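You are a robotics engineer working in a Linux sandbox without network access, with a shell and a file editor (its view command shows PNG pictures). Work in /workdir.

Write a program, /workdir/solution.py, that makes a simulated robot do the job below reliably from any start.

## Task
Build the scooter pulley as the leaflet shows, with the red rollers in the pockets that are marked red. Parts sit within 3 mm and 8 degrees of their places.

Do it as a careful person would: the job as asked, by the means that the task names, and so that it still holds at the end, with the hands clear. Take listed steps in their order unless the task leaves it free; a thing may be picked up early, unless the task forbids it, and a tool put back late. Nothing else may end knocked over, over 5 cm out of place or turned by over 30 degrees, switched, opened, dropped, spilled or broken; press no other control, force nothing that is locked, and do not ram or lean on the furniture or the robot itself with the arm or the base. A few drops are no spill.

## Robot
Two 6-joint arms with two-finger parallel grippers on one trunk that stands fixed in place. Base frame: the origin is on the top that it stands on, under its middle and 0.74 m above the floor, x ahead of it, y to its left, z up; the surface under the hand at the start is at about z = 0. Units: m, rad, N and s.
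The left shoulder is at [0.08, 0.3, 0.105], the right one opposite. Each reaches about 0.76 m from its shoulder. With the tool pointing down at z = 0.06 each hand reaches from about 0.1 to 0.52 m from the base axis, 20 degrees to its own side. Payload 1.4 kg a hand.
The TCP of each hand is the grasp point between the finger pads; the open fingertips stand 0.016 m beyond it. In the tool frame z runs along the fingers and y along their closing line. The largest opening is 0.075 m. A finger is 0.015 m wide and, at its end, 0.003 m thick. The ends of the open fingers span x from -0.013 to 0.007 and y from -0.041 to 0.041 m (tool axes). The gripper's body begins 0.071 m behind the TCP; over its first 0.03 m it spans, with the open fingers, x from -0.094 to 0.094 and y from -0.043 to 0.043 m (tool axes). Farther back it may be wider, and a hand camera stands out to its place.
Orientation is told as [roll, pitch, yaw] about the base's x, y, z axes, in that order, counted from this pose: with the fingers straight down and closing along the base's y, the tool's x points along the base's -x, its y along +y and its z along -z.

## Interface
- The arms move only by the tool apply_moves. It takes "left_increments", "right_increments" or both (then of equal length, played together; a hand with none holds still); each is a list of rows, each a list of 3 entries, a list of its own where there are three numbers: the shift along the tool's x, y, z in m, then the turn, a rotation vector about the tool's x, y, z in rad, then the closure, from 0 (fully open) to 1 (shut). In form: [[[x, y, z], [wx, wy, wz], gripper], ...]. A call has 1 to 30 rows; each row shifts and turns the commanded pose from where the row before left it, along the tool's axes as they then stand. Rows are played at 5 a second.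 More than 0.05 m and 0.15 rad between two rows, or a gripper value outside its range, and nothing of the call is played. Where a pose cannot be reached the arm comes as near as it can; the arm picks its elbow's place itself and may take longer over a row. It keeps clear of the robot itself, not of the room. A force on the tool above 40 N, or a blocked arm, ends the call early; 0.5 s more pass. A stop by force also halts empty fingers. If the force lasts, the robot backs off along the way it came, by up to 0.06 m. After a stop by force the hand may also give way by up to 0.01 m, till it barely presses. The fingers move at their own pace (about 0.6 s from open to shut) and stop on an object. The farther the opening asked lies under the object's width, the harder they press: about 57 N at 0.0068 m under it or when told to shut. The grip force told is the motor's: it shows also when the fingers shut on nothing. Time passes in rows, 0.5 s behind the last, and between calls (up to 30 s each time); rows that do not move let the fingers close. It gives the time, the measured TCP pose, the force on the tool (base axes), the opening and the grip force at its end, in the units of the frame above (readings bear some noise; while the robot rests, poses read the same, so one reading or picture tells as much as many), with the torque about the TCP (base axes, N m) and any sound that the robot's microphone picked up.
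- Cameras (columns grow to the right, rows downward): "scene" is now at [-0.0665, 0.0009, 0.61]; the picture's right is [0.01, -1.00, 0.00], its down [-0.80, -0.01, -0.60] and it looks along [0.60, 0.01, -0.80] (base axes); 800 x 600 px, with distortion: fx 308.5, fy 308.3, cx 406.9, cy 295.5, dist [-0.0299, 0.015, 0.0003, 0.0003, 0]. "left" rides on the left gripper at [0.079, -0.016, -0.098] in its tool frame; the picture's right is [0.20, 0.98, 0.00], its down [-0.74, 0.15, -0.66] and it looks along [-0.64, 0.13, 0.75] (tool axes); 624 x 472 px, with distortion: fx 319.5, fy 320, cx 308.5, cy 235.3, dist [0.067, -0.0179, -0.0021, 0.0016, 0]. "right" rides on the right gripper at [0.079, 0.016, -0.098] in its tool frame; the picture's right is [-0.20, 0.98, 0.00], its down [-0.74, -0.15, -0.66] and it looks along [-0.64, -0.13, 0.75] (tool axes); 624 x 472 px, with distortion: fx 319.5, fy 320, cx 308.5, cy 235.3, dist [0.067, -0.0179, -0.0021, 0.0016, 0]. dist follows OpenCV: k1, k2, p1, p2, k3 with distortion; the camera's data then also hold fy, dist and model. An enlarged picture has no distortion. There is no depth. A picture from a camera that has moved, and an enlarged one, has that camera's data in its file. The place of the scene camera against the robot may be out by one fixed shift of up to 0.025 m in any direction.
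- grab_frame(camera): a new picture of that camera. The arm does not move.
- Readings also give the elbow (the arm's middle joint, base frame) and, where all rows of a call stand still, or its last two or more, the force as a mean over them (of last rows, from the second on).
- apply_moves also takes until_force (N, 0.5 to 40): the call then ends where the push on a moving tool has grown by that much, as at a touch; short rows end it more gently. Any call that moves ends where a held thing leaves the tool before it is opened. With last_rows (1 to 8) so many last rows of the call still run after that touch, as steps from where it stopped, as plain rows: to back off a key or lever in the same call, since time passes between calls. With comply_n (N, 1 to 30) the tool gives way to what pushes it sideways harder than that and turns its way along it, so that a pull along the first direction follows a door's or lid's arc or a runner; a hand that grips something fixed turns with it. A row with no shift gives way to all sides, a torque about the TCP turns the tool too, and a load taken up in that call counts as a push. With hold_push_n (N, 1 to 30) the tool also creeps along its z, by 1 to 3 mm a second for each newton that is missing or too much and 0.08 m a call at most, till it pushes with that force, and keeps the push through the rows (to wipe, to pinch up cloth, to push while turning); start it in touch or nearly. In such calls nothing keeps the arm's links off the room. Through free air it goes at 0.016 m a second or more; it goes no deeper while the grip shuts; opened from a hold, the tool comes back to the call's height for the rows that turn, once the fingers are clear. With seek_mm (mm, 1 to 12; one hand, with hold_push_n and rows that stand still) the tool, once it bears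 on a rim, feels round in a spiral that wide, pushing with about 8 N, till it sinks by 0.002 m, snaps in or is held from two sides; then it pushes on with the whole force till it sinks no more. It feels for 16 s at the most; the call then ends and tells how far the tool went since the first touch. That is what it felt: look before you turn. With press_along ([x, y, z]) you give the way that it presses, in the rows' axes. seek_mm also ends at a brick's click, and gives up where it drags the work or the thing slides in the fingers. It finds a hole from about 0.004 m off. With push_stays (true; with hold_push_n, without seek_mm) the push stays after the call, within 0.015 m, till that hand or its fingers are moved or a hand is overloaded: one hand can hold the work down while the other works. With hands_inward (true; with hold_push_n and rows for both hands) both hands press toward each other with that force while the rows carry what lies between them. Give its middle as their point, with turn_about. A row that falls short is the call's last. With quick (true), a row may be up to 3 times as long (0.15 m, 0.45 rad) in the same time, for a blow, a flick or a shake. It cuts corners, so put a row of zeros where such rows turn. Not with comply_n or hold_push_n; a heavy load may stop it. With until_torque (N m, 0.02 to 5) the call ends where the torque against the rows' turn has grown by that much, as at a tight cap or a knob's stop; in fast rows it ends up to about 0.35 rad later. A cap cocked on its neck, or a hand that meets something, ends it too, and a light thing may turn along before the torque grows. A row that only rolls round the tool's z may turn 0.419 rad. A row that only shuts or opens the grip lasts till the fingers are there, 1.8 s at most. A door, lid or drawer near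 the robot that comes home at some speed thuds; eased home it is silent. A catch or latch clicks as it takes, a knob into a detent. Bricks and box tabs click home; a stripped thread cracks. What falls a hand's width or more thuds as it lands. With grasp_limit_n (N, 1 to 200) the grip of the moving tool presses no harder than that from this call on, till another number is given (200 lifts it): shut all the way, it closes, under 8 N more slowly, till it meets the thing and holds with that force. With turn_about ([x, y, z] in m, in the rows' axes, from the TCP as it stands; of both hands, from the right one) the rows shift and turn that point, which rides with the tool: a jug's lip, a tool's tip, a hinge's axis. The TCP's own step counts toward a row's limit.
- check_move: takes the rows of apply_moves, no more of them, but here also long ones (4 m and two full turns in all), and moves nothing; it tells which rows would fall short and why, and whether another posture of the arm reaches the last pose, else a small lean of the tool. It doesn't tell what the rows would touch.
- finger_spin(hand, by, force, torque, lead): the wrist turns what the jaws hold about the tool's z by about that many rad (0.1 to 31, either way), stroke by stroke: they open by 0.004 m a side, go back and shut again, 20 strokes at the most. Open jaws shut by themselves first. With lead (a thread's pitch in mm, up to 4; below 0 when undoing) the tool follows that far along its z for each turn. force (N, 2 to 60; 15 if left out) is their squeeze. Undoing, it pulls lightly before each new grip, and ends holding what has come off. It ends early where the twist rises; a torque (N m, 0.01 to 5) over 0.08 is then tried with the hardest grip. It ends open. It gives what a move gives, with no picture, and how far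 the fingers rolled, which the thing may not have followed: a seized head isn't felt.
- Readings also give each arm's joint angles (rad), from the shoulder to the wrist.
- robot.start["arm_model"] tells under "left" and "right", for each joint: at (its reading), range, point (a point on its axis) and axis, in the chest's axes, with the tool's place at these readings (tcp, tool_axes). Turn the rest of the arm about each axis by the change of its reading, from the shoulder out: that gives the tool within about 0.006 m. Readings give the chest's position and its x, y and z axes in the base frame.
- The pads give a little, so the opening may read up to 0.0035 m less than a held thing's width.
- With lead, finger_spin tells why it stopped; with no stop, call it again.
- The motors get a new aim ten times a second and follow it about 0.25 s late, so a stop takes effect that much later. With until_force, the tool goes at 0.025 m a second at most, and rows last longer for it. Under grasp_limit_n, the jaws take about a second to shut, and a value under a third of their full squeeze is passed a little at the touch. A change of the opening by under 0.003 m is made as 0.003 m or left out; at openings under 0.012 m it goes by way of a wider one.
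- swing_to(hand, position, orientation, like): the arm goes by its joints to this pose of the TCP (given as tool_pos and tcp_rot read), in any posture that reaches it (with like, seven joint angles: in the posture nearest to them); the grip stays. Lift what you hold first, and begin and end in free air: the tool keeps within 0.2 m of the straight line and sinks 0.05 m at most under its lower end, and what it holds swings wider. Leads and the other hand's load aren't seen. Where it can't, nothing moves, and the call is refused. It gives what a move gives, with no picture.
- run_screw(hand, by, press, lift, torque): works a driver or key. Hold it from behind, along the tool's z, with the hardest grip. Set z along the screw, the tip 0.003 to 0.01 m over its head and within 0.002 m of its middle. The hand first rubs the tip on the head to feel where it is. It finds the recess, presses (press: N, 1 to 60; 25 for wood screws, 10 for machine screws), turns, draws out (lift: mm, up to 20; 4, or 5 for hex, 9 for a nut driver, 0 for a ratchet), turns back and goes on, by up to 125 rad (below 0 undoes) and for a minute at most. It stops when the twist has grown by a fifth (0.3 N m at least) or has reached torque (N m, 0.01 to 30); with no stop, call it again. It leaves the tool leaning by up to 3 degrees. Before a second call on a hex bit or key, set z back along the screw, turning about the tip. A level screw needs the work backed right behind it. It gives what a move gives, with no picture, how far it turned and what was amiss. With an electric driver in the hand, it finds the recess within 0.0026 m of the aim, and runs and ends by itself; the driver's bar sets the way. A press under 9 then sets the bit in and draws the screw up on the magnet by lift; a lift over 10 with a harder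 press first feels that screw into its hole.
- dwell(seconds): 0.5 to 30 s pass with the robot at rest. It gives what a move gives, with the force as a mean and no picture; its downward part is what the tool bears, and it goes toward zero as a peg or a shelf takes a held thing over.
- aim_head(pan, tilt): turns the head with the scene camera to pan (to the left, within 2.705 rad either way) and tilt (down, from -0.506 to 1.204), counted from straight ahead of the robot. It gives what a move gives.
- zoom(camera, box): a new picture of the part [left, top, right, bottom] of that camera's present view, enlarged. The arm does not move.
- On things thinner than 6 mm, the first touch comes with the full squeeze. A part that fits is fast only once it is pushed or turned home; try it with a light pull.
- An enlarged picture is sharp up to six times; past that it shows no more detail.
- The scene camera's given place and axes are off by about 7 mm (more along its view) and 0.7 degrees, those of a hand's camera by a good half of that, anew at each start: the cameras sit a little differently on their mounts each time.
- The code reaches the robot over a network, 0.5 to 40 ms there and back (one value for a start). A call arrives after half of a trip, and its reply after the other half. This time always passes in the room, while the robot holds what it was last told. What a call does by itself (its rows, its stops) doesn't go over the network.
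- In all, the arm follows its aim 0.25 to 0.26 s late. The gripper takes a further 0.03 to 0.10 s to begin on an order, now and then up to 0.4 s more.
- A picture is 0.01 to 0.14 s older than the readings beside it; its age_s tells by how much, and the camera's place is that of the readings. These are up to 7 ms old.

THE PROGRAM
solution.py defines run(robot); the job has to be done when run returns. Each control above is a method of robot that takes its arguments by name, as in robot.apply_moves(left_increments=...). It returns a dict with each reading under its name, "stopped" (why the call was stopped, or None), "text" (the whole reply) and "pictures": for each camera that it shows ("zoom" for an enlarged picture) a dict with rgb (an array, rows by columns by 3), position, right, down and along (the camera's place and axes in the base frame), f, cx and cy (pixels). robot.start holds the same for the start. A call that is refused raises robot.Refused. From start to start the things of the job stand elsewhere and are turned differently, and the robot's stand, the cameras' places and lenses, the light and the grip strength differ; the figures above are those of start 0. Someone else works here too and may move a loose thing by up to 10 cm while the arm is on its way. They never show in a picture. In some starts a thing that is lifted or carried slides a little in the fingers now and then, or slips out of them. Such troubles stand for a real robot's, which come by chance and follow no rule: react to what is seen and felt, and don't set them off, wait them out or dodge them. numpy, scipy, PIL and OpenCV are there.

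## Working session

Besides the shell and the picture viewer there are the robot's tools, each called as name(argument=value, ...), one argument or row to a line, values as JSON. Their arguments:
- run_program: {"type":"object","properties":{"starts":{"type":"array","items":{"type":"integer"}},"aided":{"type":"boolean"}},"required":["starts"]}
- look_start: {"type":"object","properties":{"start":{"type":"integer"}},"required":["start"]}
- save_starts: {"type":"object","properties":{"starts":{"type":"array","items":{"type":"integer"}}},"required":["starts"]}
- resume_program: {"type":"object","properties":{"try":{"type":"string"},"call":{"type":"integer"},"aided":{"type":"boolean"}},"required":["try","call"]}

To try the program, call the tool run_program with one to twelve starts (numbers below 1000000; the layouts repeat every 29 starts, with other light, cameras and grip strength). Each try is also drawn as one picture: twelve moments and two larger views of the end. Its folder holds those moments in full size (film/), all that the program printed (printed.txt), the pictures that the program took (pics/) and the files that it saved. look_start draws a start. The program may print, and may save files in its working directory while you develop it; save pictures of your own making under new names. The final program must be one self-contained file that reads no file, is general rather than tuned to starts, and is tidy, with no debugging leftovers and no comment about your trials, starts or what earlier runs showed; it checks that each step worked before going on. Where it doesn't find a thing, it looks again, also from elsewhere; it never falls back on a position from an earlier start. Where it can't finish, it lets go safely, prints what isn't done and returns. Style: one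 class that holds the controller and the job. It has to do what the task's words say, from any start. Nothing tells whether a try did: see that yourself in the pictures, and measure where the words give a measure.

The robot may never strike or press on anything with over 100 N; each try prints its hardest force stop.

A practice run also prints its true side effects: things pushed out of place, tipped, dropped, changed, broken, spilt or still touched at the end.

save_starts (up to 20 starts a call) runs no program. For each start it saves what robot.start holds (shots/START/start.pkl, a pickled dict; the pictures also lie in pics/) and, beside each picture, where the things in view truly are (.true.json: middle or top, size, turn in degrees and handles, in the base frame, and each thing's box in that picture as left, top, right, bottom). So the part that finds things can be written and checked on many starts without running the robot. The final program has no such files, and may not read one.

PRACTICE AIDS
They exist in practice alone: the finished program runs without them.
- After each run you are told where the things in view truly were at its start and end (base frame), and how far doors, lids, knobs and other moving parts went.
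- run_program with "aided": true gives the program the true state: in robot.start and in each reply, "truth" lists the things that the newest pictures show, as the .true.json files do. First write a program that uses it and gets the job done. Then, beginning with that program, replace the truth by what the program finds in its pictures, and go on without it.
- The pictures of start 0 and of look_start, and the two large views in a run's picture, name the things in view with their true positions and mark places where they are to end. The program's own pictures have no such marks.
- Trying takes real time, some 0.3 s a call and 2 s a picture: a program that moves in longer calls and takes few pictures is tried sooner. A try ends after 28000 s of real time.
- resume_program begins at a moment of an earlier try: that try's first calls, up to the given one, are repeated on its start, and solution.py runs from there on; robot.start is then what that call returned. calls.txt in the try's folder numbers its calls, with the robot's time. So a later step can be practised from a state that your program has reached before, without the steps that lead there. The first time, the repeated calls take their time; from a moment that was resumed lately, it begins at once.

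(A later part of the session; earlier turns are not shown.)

View /workdir/runs/002_start0/pics/001_zoom.png

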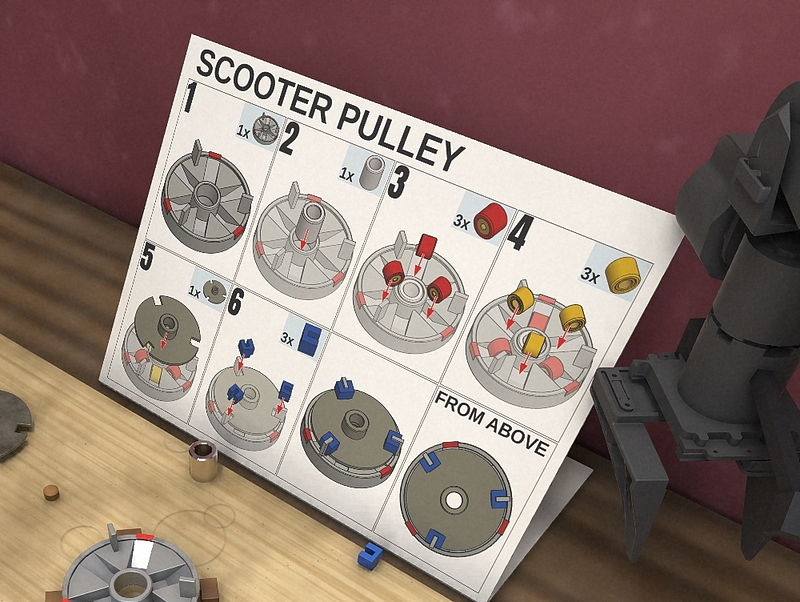

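View /workdir/runs/002_start0/pics/002_zoom.png

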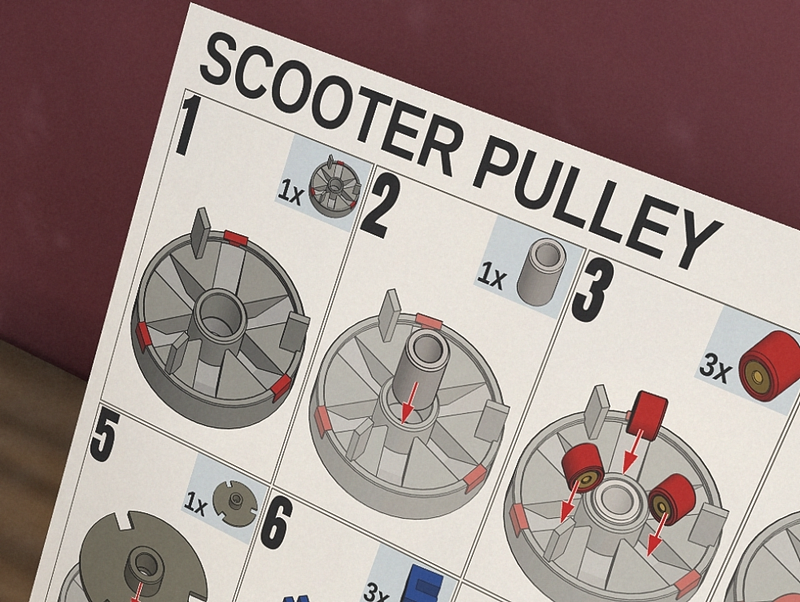

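View /workdir/runs/002_start0/pics/003_zoom.png

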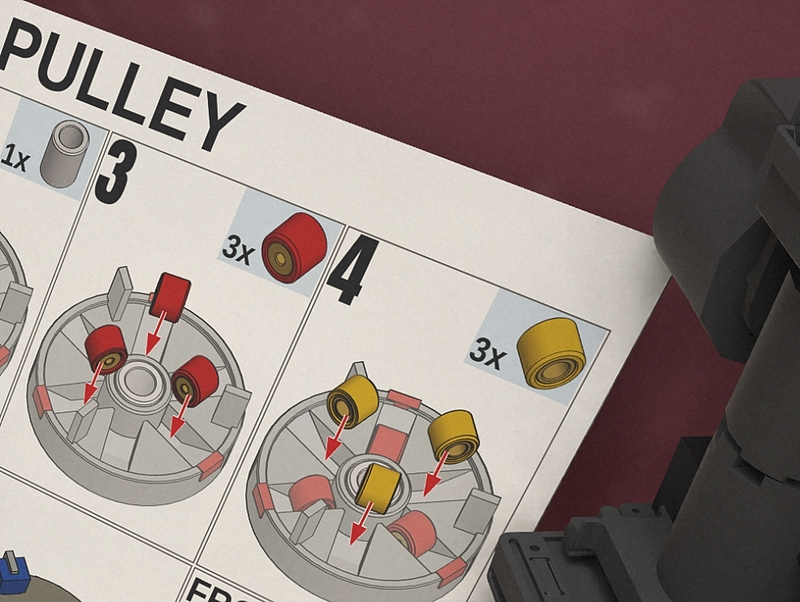

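View /workdir/runs/002_start0/pics/004_zoom.png

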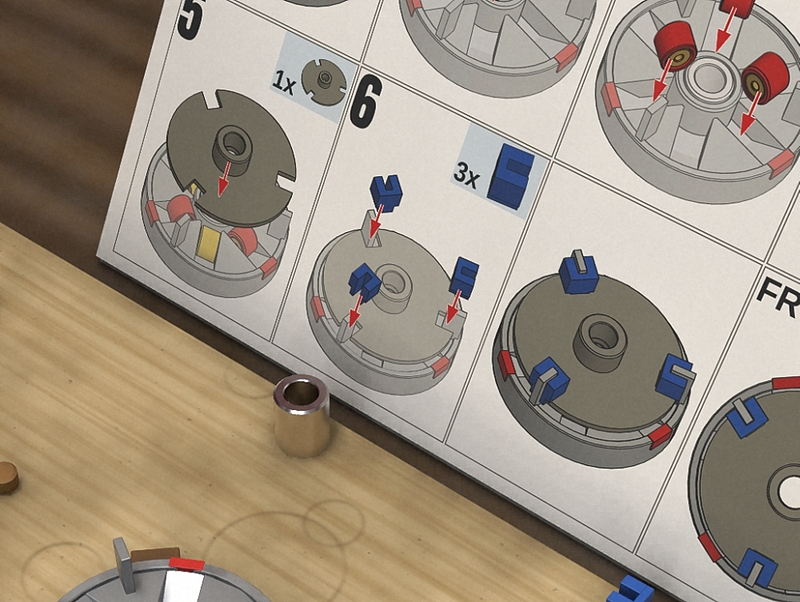

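View /workdir/runs/002_start0/pics/005_zoom.png

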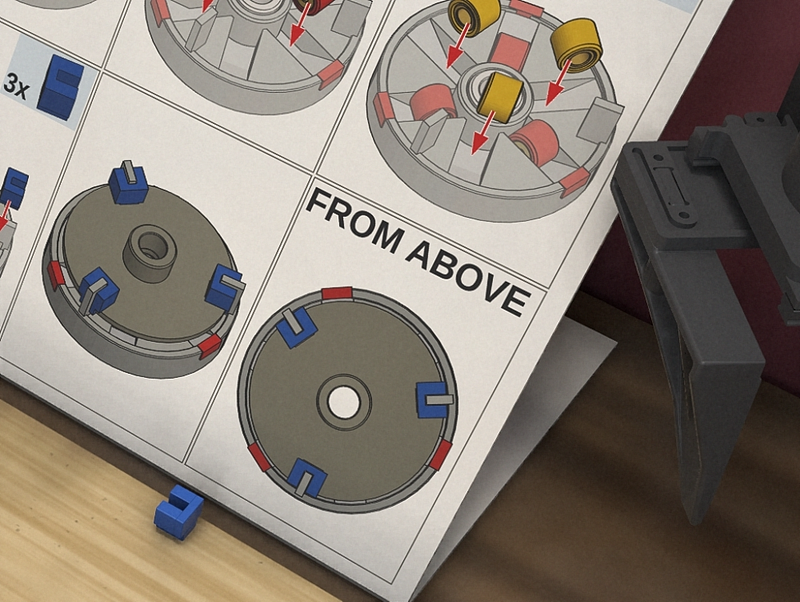

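View /workdir/runs/002_start0/pics/006_zoom.png

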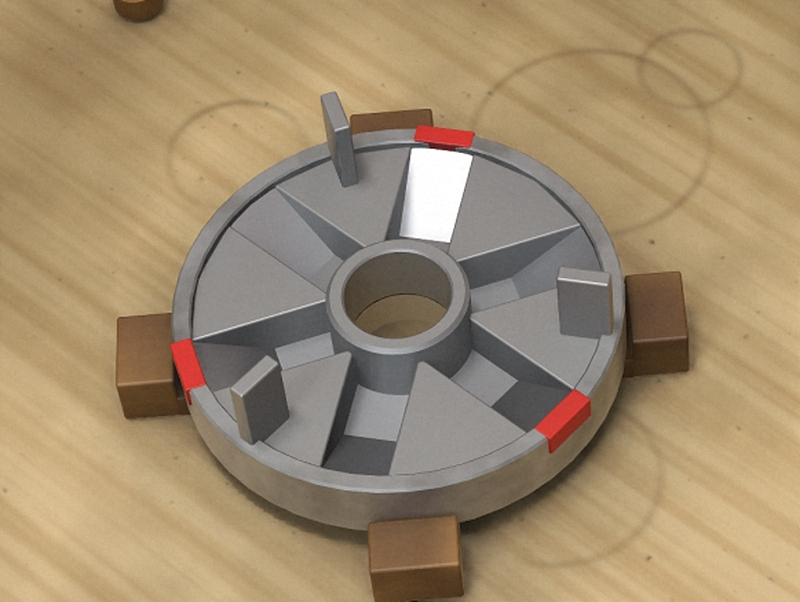

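View /workdir/runs/002_start0/film.png

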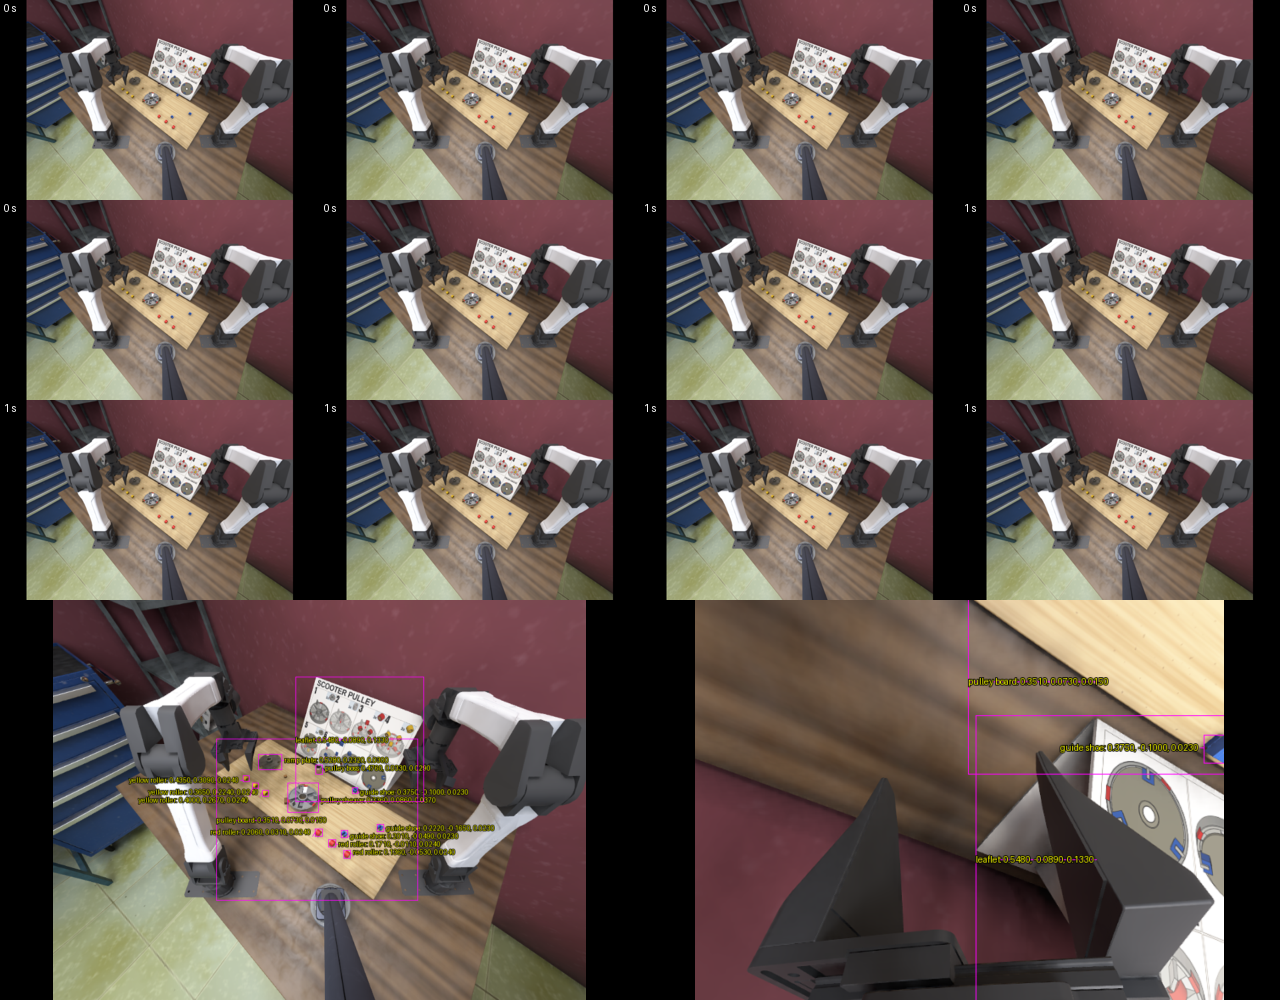

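View /workdir/runs/002_start0/pics/007_zoom.png

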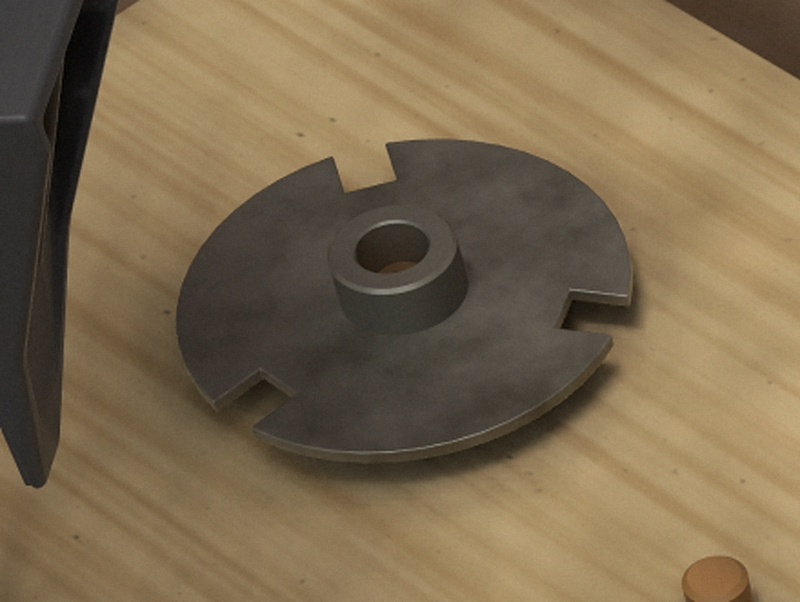

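View /workdir/runs/002_start0/pics/008_zoom.png

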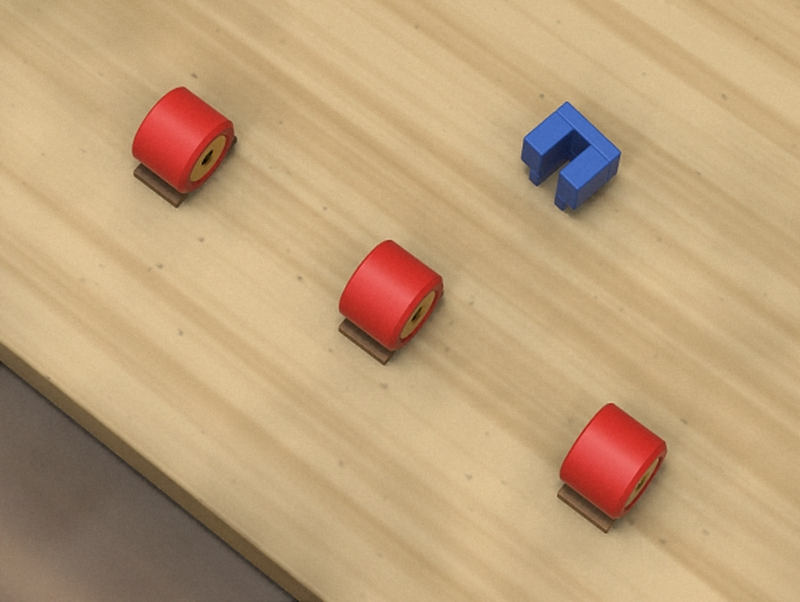

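View /workdir/runs/002_start0/pics/010_zoom.png

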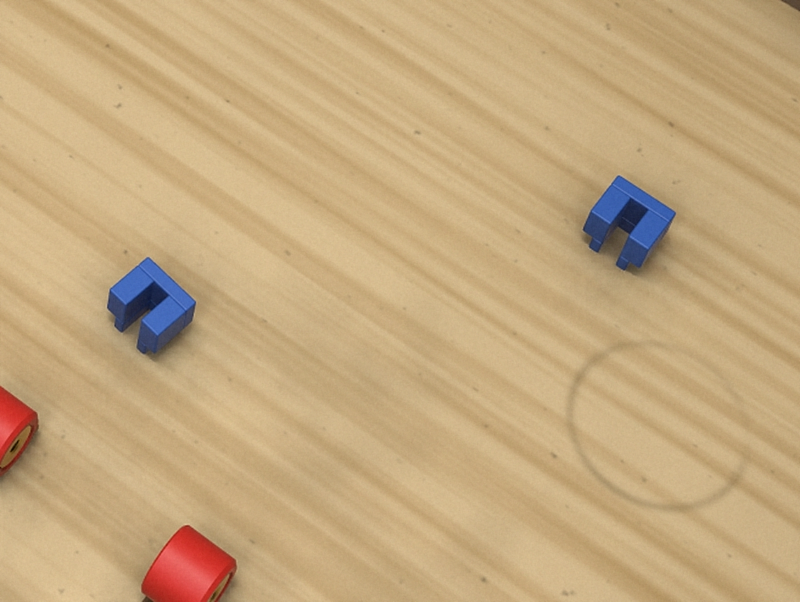

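```bash
cd /workdir; python - <<'EOF'
import json,pickle,numpy as np
from PIL import Image
ims=[]
for s in range(20):
    d=pickle.load(open(f'shots/{s}/start.pkl','rb'))
    T=json.load(open(f'shots/{s}/pics/000_scene.true.json'))['things']
    b=[t for t in T if t['name']=='pulley board'][0]
    yaw=np.radians(b['yaw']);R=np.array([[np.cos(yaw),np.sin(yaw)],[-np.sin(yaw),np.cos(yaw)]])
    print(s,'board',b['centre'],b['yaw'],b['size'], 'L',d['left_tool_pos'],'R',d['right_tool_pos'],d['head pan, tilt'], d['pictures']['scene']['position'])
    for t in T:
        if t is b: continue
        p=R@(np.array(t['centre'][:2])-b['centre'][:2])
        print('    ',t['name'],t['centre'],'loc',np.round(p,3),'yaw',(t['yaw']-b['yaw']+180)%360-180,t['tilt'],t['size']) if s<3 else None
    ims.append(d['pictures']['scene']['rgb'])
for k in range(0,20,6):
    sub=ims[k:k+6]
    while len(sub)<6: sub.append(np.zeros_like(ims[0]))
    m=np.vstack([np.hstack([x[60:500,100:700] for x in sub[:3]]),np.hstack([x[60:500,100:700] for x in sub[3:]])])
    Image.fromarray(m).save(f'pics/mont{k}.png')
EOF
```

```text
0 board [0.351, 0.073, 0.015] -130.0 [0.72, 0.28, 0.029] L [0.3968, 0.2948, 0.1245] R [0.3051, -0.2954, 0.1272] [0.01, 0.932] [-0.0665  0.0009  0.61  ]
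     red roller [0.206, 0.031, 0.024] loc [ 0.125 -0.084] yaw 90.0 90 [0.018, 0.018, 0.014]
     yellow roller [0.365, 0.224, 0.024] loc [-0.125 -0.086] yaw 90.0 90 [0.018, 0.018, 0.014]
     red roller [0.171, -0.011, 0.024] loc [ 0.18  -0.084] yaw 90.0 90 [0.018, 0.018, 0.014]
     yellow roller [0.4, 0.267, 0.024] loc [-0.18  -0.087] yaw 90.0 90 [0.018, 0.018, 0.014]
     red roller [0.136, -0.053, 0.024] loc [ 0.235 -0.084] yaw 90.0 90 [0.018, 0.018, 0.014]
     yellow roller [0.435, 0.309, 0.024] loc [-0.235 -0.087] yaw 90.0 90 [0.018, 0.018, 0.014]
     pulley boss [0.476, 0.033, 0.029] loc [-0.05   0.121] yaw 137.0 0 [0.024, 0.024, 0.028]
     ramp plate [0.528, 0.232, 0.03] loc [-0.236  0.033] yaw 0.0 0 [0.092, 0.092, 0.015]
     guide shoe [0.201, -0.049, 0.023] loc [ 0.19  -0.036] yaw -99.0 0 [0.013, 0.016, 0.015]
     guide shoe [0.375, -0.1, 0.023] loc [0.117 0.13 ] yaw -178.0 0 [0.013, 0.016, 0.015]
     guide shoe [0.222, -0.165, 0.023] loc [0.265 0.054] yaw -91.0 0 [0.013, 0.016, 0.015]
     pulley sheave [0.336, 0.086, 0.037] loc [-0.   -0.02] yaw 0.0 0 [0.104, 0.104, 0.043]
     leaflet [0.548, -0.089, 0.133] loc [-0.003  0.255] yaw 0.0 0 [0.42, 0.193, 0.265]
1 board [0.506, -0.079, 0.015] 179.0 [0.72, 0.28, 0.029] L [0.3956, 0.2947, 0.1181] R [0.3884, -0.2217, 0.123] [-0.079, 0.955] [-0.0687 -0.0072  0.6079]
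     red roller [0.383, 0.01, 0.024] loc [ 0.125 -0.087] yaw 90.0 90 [0.018, 0.018, 0.014]
     yellow roller [0.633, 0.004, 0.024] loc [-0.126 -0.085] yaw 90.0 90 [0.018, 0.018, 0.014]
     red roller [0.328, 0.011, 0.024] loc [ 0.18  -0.087] yaw 90.0 90 [0.018, 0.018, 0.014]
     yellow roller [0.688, 0.002, 0.024] loc [-0.181 -0.084] yaw 90.0 90 [0.018, 0.018, 0.014]
     red roller [0.273, 0.012, 0.024] loc [ 0.235 -0.087] yaw 90.0 90 [0.018, 0.018, 0.014]
     yellow roller [0.743, 0.001, 0.024] loc [-0.236 -0.084] yaw 90.0 90 [0.018, 0.018, 0.014]
     pulley boss [0.363, -0.131, 0.029] loc [0.142 0.054] yaw 94.0 0 [0.024, 0.024, 0.028]
     ramp plate [0.74, -0.119, 0.03] loc [-0.235  0.036] yaw 0.0 0 [0.092, 0.092, 0.015]
     guide shoe [0.381, -0.204, 0.023] loc [0.123 0.127] yaw 84.0 0 [0.013, 0.016, 0.015]
     guide shoe [0.622, -0.139, 0.023] loc [-0.117  0.058] yaw -34.0 0 [0.013, 0.016, 0.015]
     guide shoe [0.2, -0.093, 0.023] loc [0.306 0.019] yaw -127.0 0 [0.013, 0.016, 0.015]
     leaflet [0.526, -0.333, 0.133] loc [-0.024  0.254] yaw 0.0 0 [0.42, 0.193, 0.265]
     pulley sheave [0.507, -0.059, 0.037] loc [-0.001 -0.02 ] yaw 0.0 0 [0.104, 0.104, 0.043]
2 board [0.432, 0.147, 0.015] -140.0 [0.72, 0.28, 0.029] L [0.3966, 0.2952, 0.1276] R [0.2999, -0.2963, 0.1277] [0.103, 0.932] [-0.067   0.0096  0.61  ]
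     red roller [0.281, 0.131, 0.024] loc [ 0.126 -0.085] yaw 90.0 90 [0.018, 0.018, 0.014]
     yellow roller [0.472, 0.293, 0.024] loc [-0.124 -0.086] yaw 90.0 90 [0.018, 0.018, 0.014]
     red roller [0.239, 0.096, 0.024] loc [ 0.181 -0.085] yaw 90.0 90 [0.018, 0.018, 0.014]
     yellow roller [0.514, 0.329, 0.024] loc [-0.18  -0.087] yaw 90.0 90 [0.018, 0.018, 0.014]
     red roller [0.197, 0.06, 0.024] loc [ 0.236 -0.084] yaw 90.0 90 [0.018, 0.018, 0.014]
     yellow roller [0.556, 0.364, 0.024] loc [-0.234 -0.087] yaw 90.0 90 [0.018, 0.018, 0.014]
     pulley boss [0.386, 0.008, 0.029] loc [0.125 0.077] yaw 38.0 0 [0.024, 0.024, 0.028]
     ramp plate [0.633, 0.272, 0.03] loc [-0.234  0.033] yaw 0.0 0 [0.092, 0.092, 0.015]
     guide shoe [0.432, 0.055, 0.023] loc [0.059 0.07 ] yaw 0.0 0 [0.013, 0.016, 0.015]
     guide shoe [0.504, 0.069, 0.023] loc [-0.005  0.106] yaw -33.0 0 [0.013, 0.016, 0.015]
     guide shoe [0.274, -0.108, 0.023] loc [0.285 0.094] yaw -29.0 0 [0.013, 0.016, 0.015]
     pulley sheave [0.419, 0.162, 0.037] loc [ 0.   -0.02] yaw 0.0 0 [0.104, 0.104, 0.043]
     leaflet [0.596, -0.047, 0.133] loc [-0.001  0.254] yaw 0.0 0 [0.42, 0.193, 0.265]
3 board [0.42, 0.159, 0.015] -137.0 [0.72, 0.28, 0.029] L [0.3966, 0.2957, 0.1273] R [0.3038, -0.2959, 0.1271] [0.122, 0.981] [-0.0714  0.0109  0.6055]
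4 board [0.34, 0.243, 0.015] -91.0 [0.72, 0.28, 0.029] L [0.2254, 0.6132, 0.0978] R [0.397, -0.2949, 0.1244] [0.29, 0.789] [-0.0599  0.0298  0.6242]
5 board [0.427, 0.152, 0.015] -136.0 [0.72, 0.28, 0.029] L [0.3964, 0.2952, 0.133] R [0.3047, -0.2956, 0.1271] [0.267, 0.874] [-0.0653  0.0259  0.6156]
6 board [0.287, 0.278, 0.015] -88.0 [0.72, 0.28, 0.029] L [0.1747, 0.5356, 0.1208] R [0.3958, -0.2952, 0.1242] [0.476, 0.941] [-0.0776  0.0426  0.6092]
7 board [0.41, 0.125, 0.015] -133.0 [0.72, 0.28, 0.029] L [0.3961, 0.2947, 0.1234] R [0.3038, -0.2956, 0.1264] [-0.091, 0.785] [-0.0556 -0.0096  0.6247]
8 board [0.399, 0.121, 0.015] -132.0 [0.72, 0.28, 0.029] L [0.3961, 0.295, 0.1275] R [0.3044, -0.2963, 0.1272] [0.138, 0.962] [-0.0698  0.0125  0.6074]
9 board [0.292, 0.27, 0.015] -89.0 [0.72, 0.28, 0.029] L [0.1902, 0.6285, 0.1193] R [0.3964, -0.2955, 0.1239] [0.52, 0.867] [-0.0744  0.0491  0.6161]
10 board [0.302, 0.272, 0.015] -91.0 [0.72, 0.28, 0.029] L [0.2015, 0.6248, 0.119] R [0.3965, -0.295, 0.1242] [0.679, 1.014] [-0.0929  0.0541  0.6026]
11 board [0.384, 0.113, 0.015] -133.0 [0.72, 0.28, 0.029] L [0.3966, 0.2955, 0.1274] R [0.3059, -0.2956, 0.129] [0.127, 1.025] [-0.0753  0.0109  0.6018]
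12 board [0.421, 0.157, 0.015] -141.0 [0.72, 0.28, 0.029] L [0.3976, 0.295, 0.123] R [0.2962, -0.2438, 0.1267] [0.387, 0.813] [-0.0648  0.0389  0.6217]
13 board [0.444, 0.135, 0.015] -138.0 [0.72, 0.28, 0.029] L [0.3922, 0.295, 0.1257] R [0.3003, -0.2956, 0.1284] [0.075, 0.96] [-0.0691  0.0069  0.6075]
14 board [0.43, 0.142, 0.015] -141.0 [0.72, 0.28, 0.029] L [0.3969, 0.2954, 0.1261] R [0.2981, -0.2438, 0.127] [0.492, 0.953] [-0.0791  0.0432  0.6081]
15 board [0.395, 0.133, 0.015] -129.0 [0.72, 0.28, 0.029] L [0.3967, 0.2948, 0.1297] R [0.304, -0.2956, 0.1273] [0.171, 0.885] [-0.064   0.0166  0.6146]
16 board [0.404, -0.175, 0.015] -42.0 [0.72, 0.28, 0.029] L [0.2979, 0.2438, 0.1271] R [0.3933, -0.2947, 0.1292] [-0.058, 0.857] [-0.0607 -0.0057  0.6172]
17 board [0.443, 0.128, 0.015] -141.0 [0.72, 0.28, 0.029] L [0.3976, 0.2946, 0.113] R [0.3043, -0.2956, 0.1268] [0.098, 1.033] [-0.0759  0.0082  0.601 ]
18 board [0.406, 0.137, 0.015] -131.0 [0.72, 0.28, 0.029] L [0.3983, 0.2951, 0.1157] R [0.3033, -0.2955, 0.1265] [0.274, 0.932] [-0.0699  0.0254  0.6102]
19 board [0.298, 0.284, 0.015] -84.0 [0.72, 0.28, 0.029] L [0.1913, 0.6281, 0.1185] R [0.3976, -0.2953, 0.1238] [0.791, 0.82] [-0.088   0.0726  0.621 ]
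```

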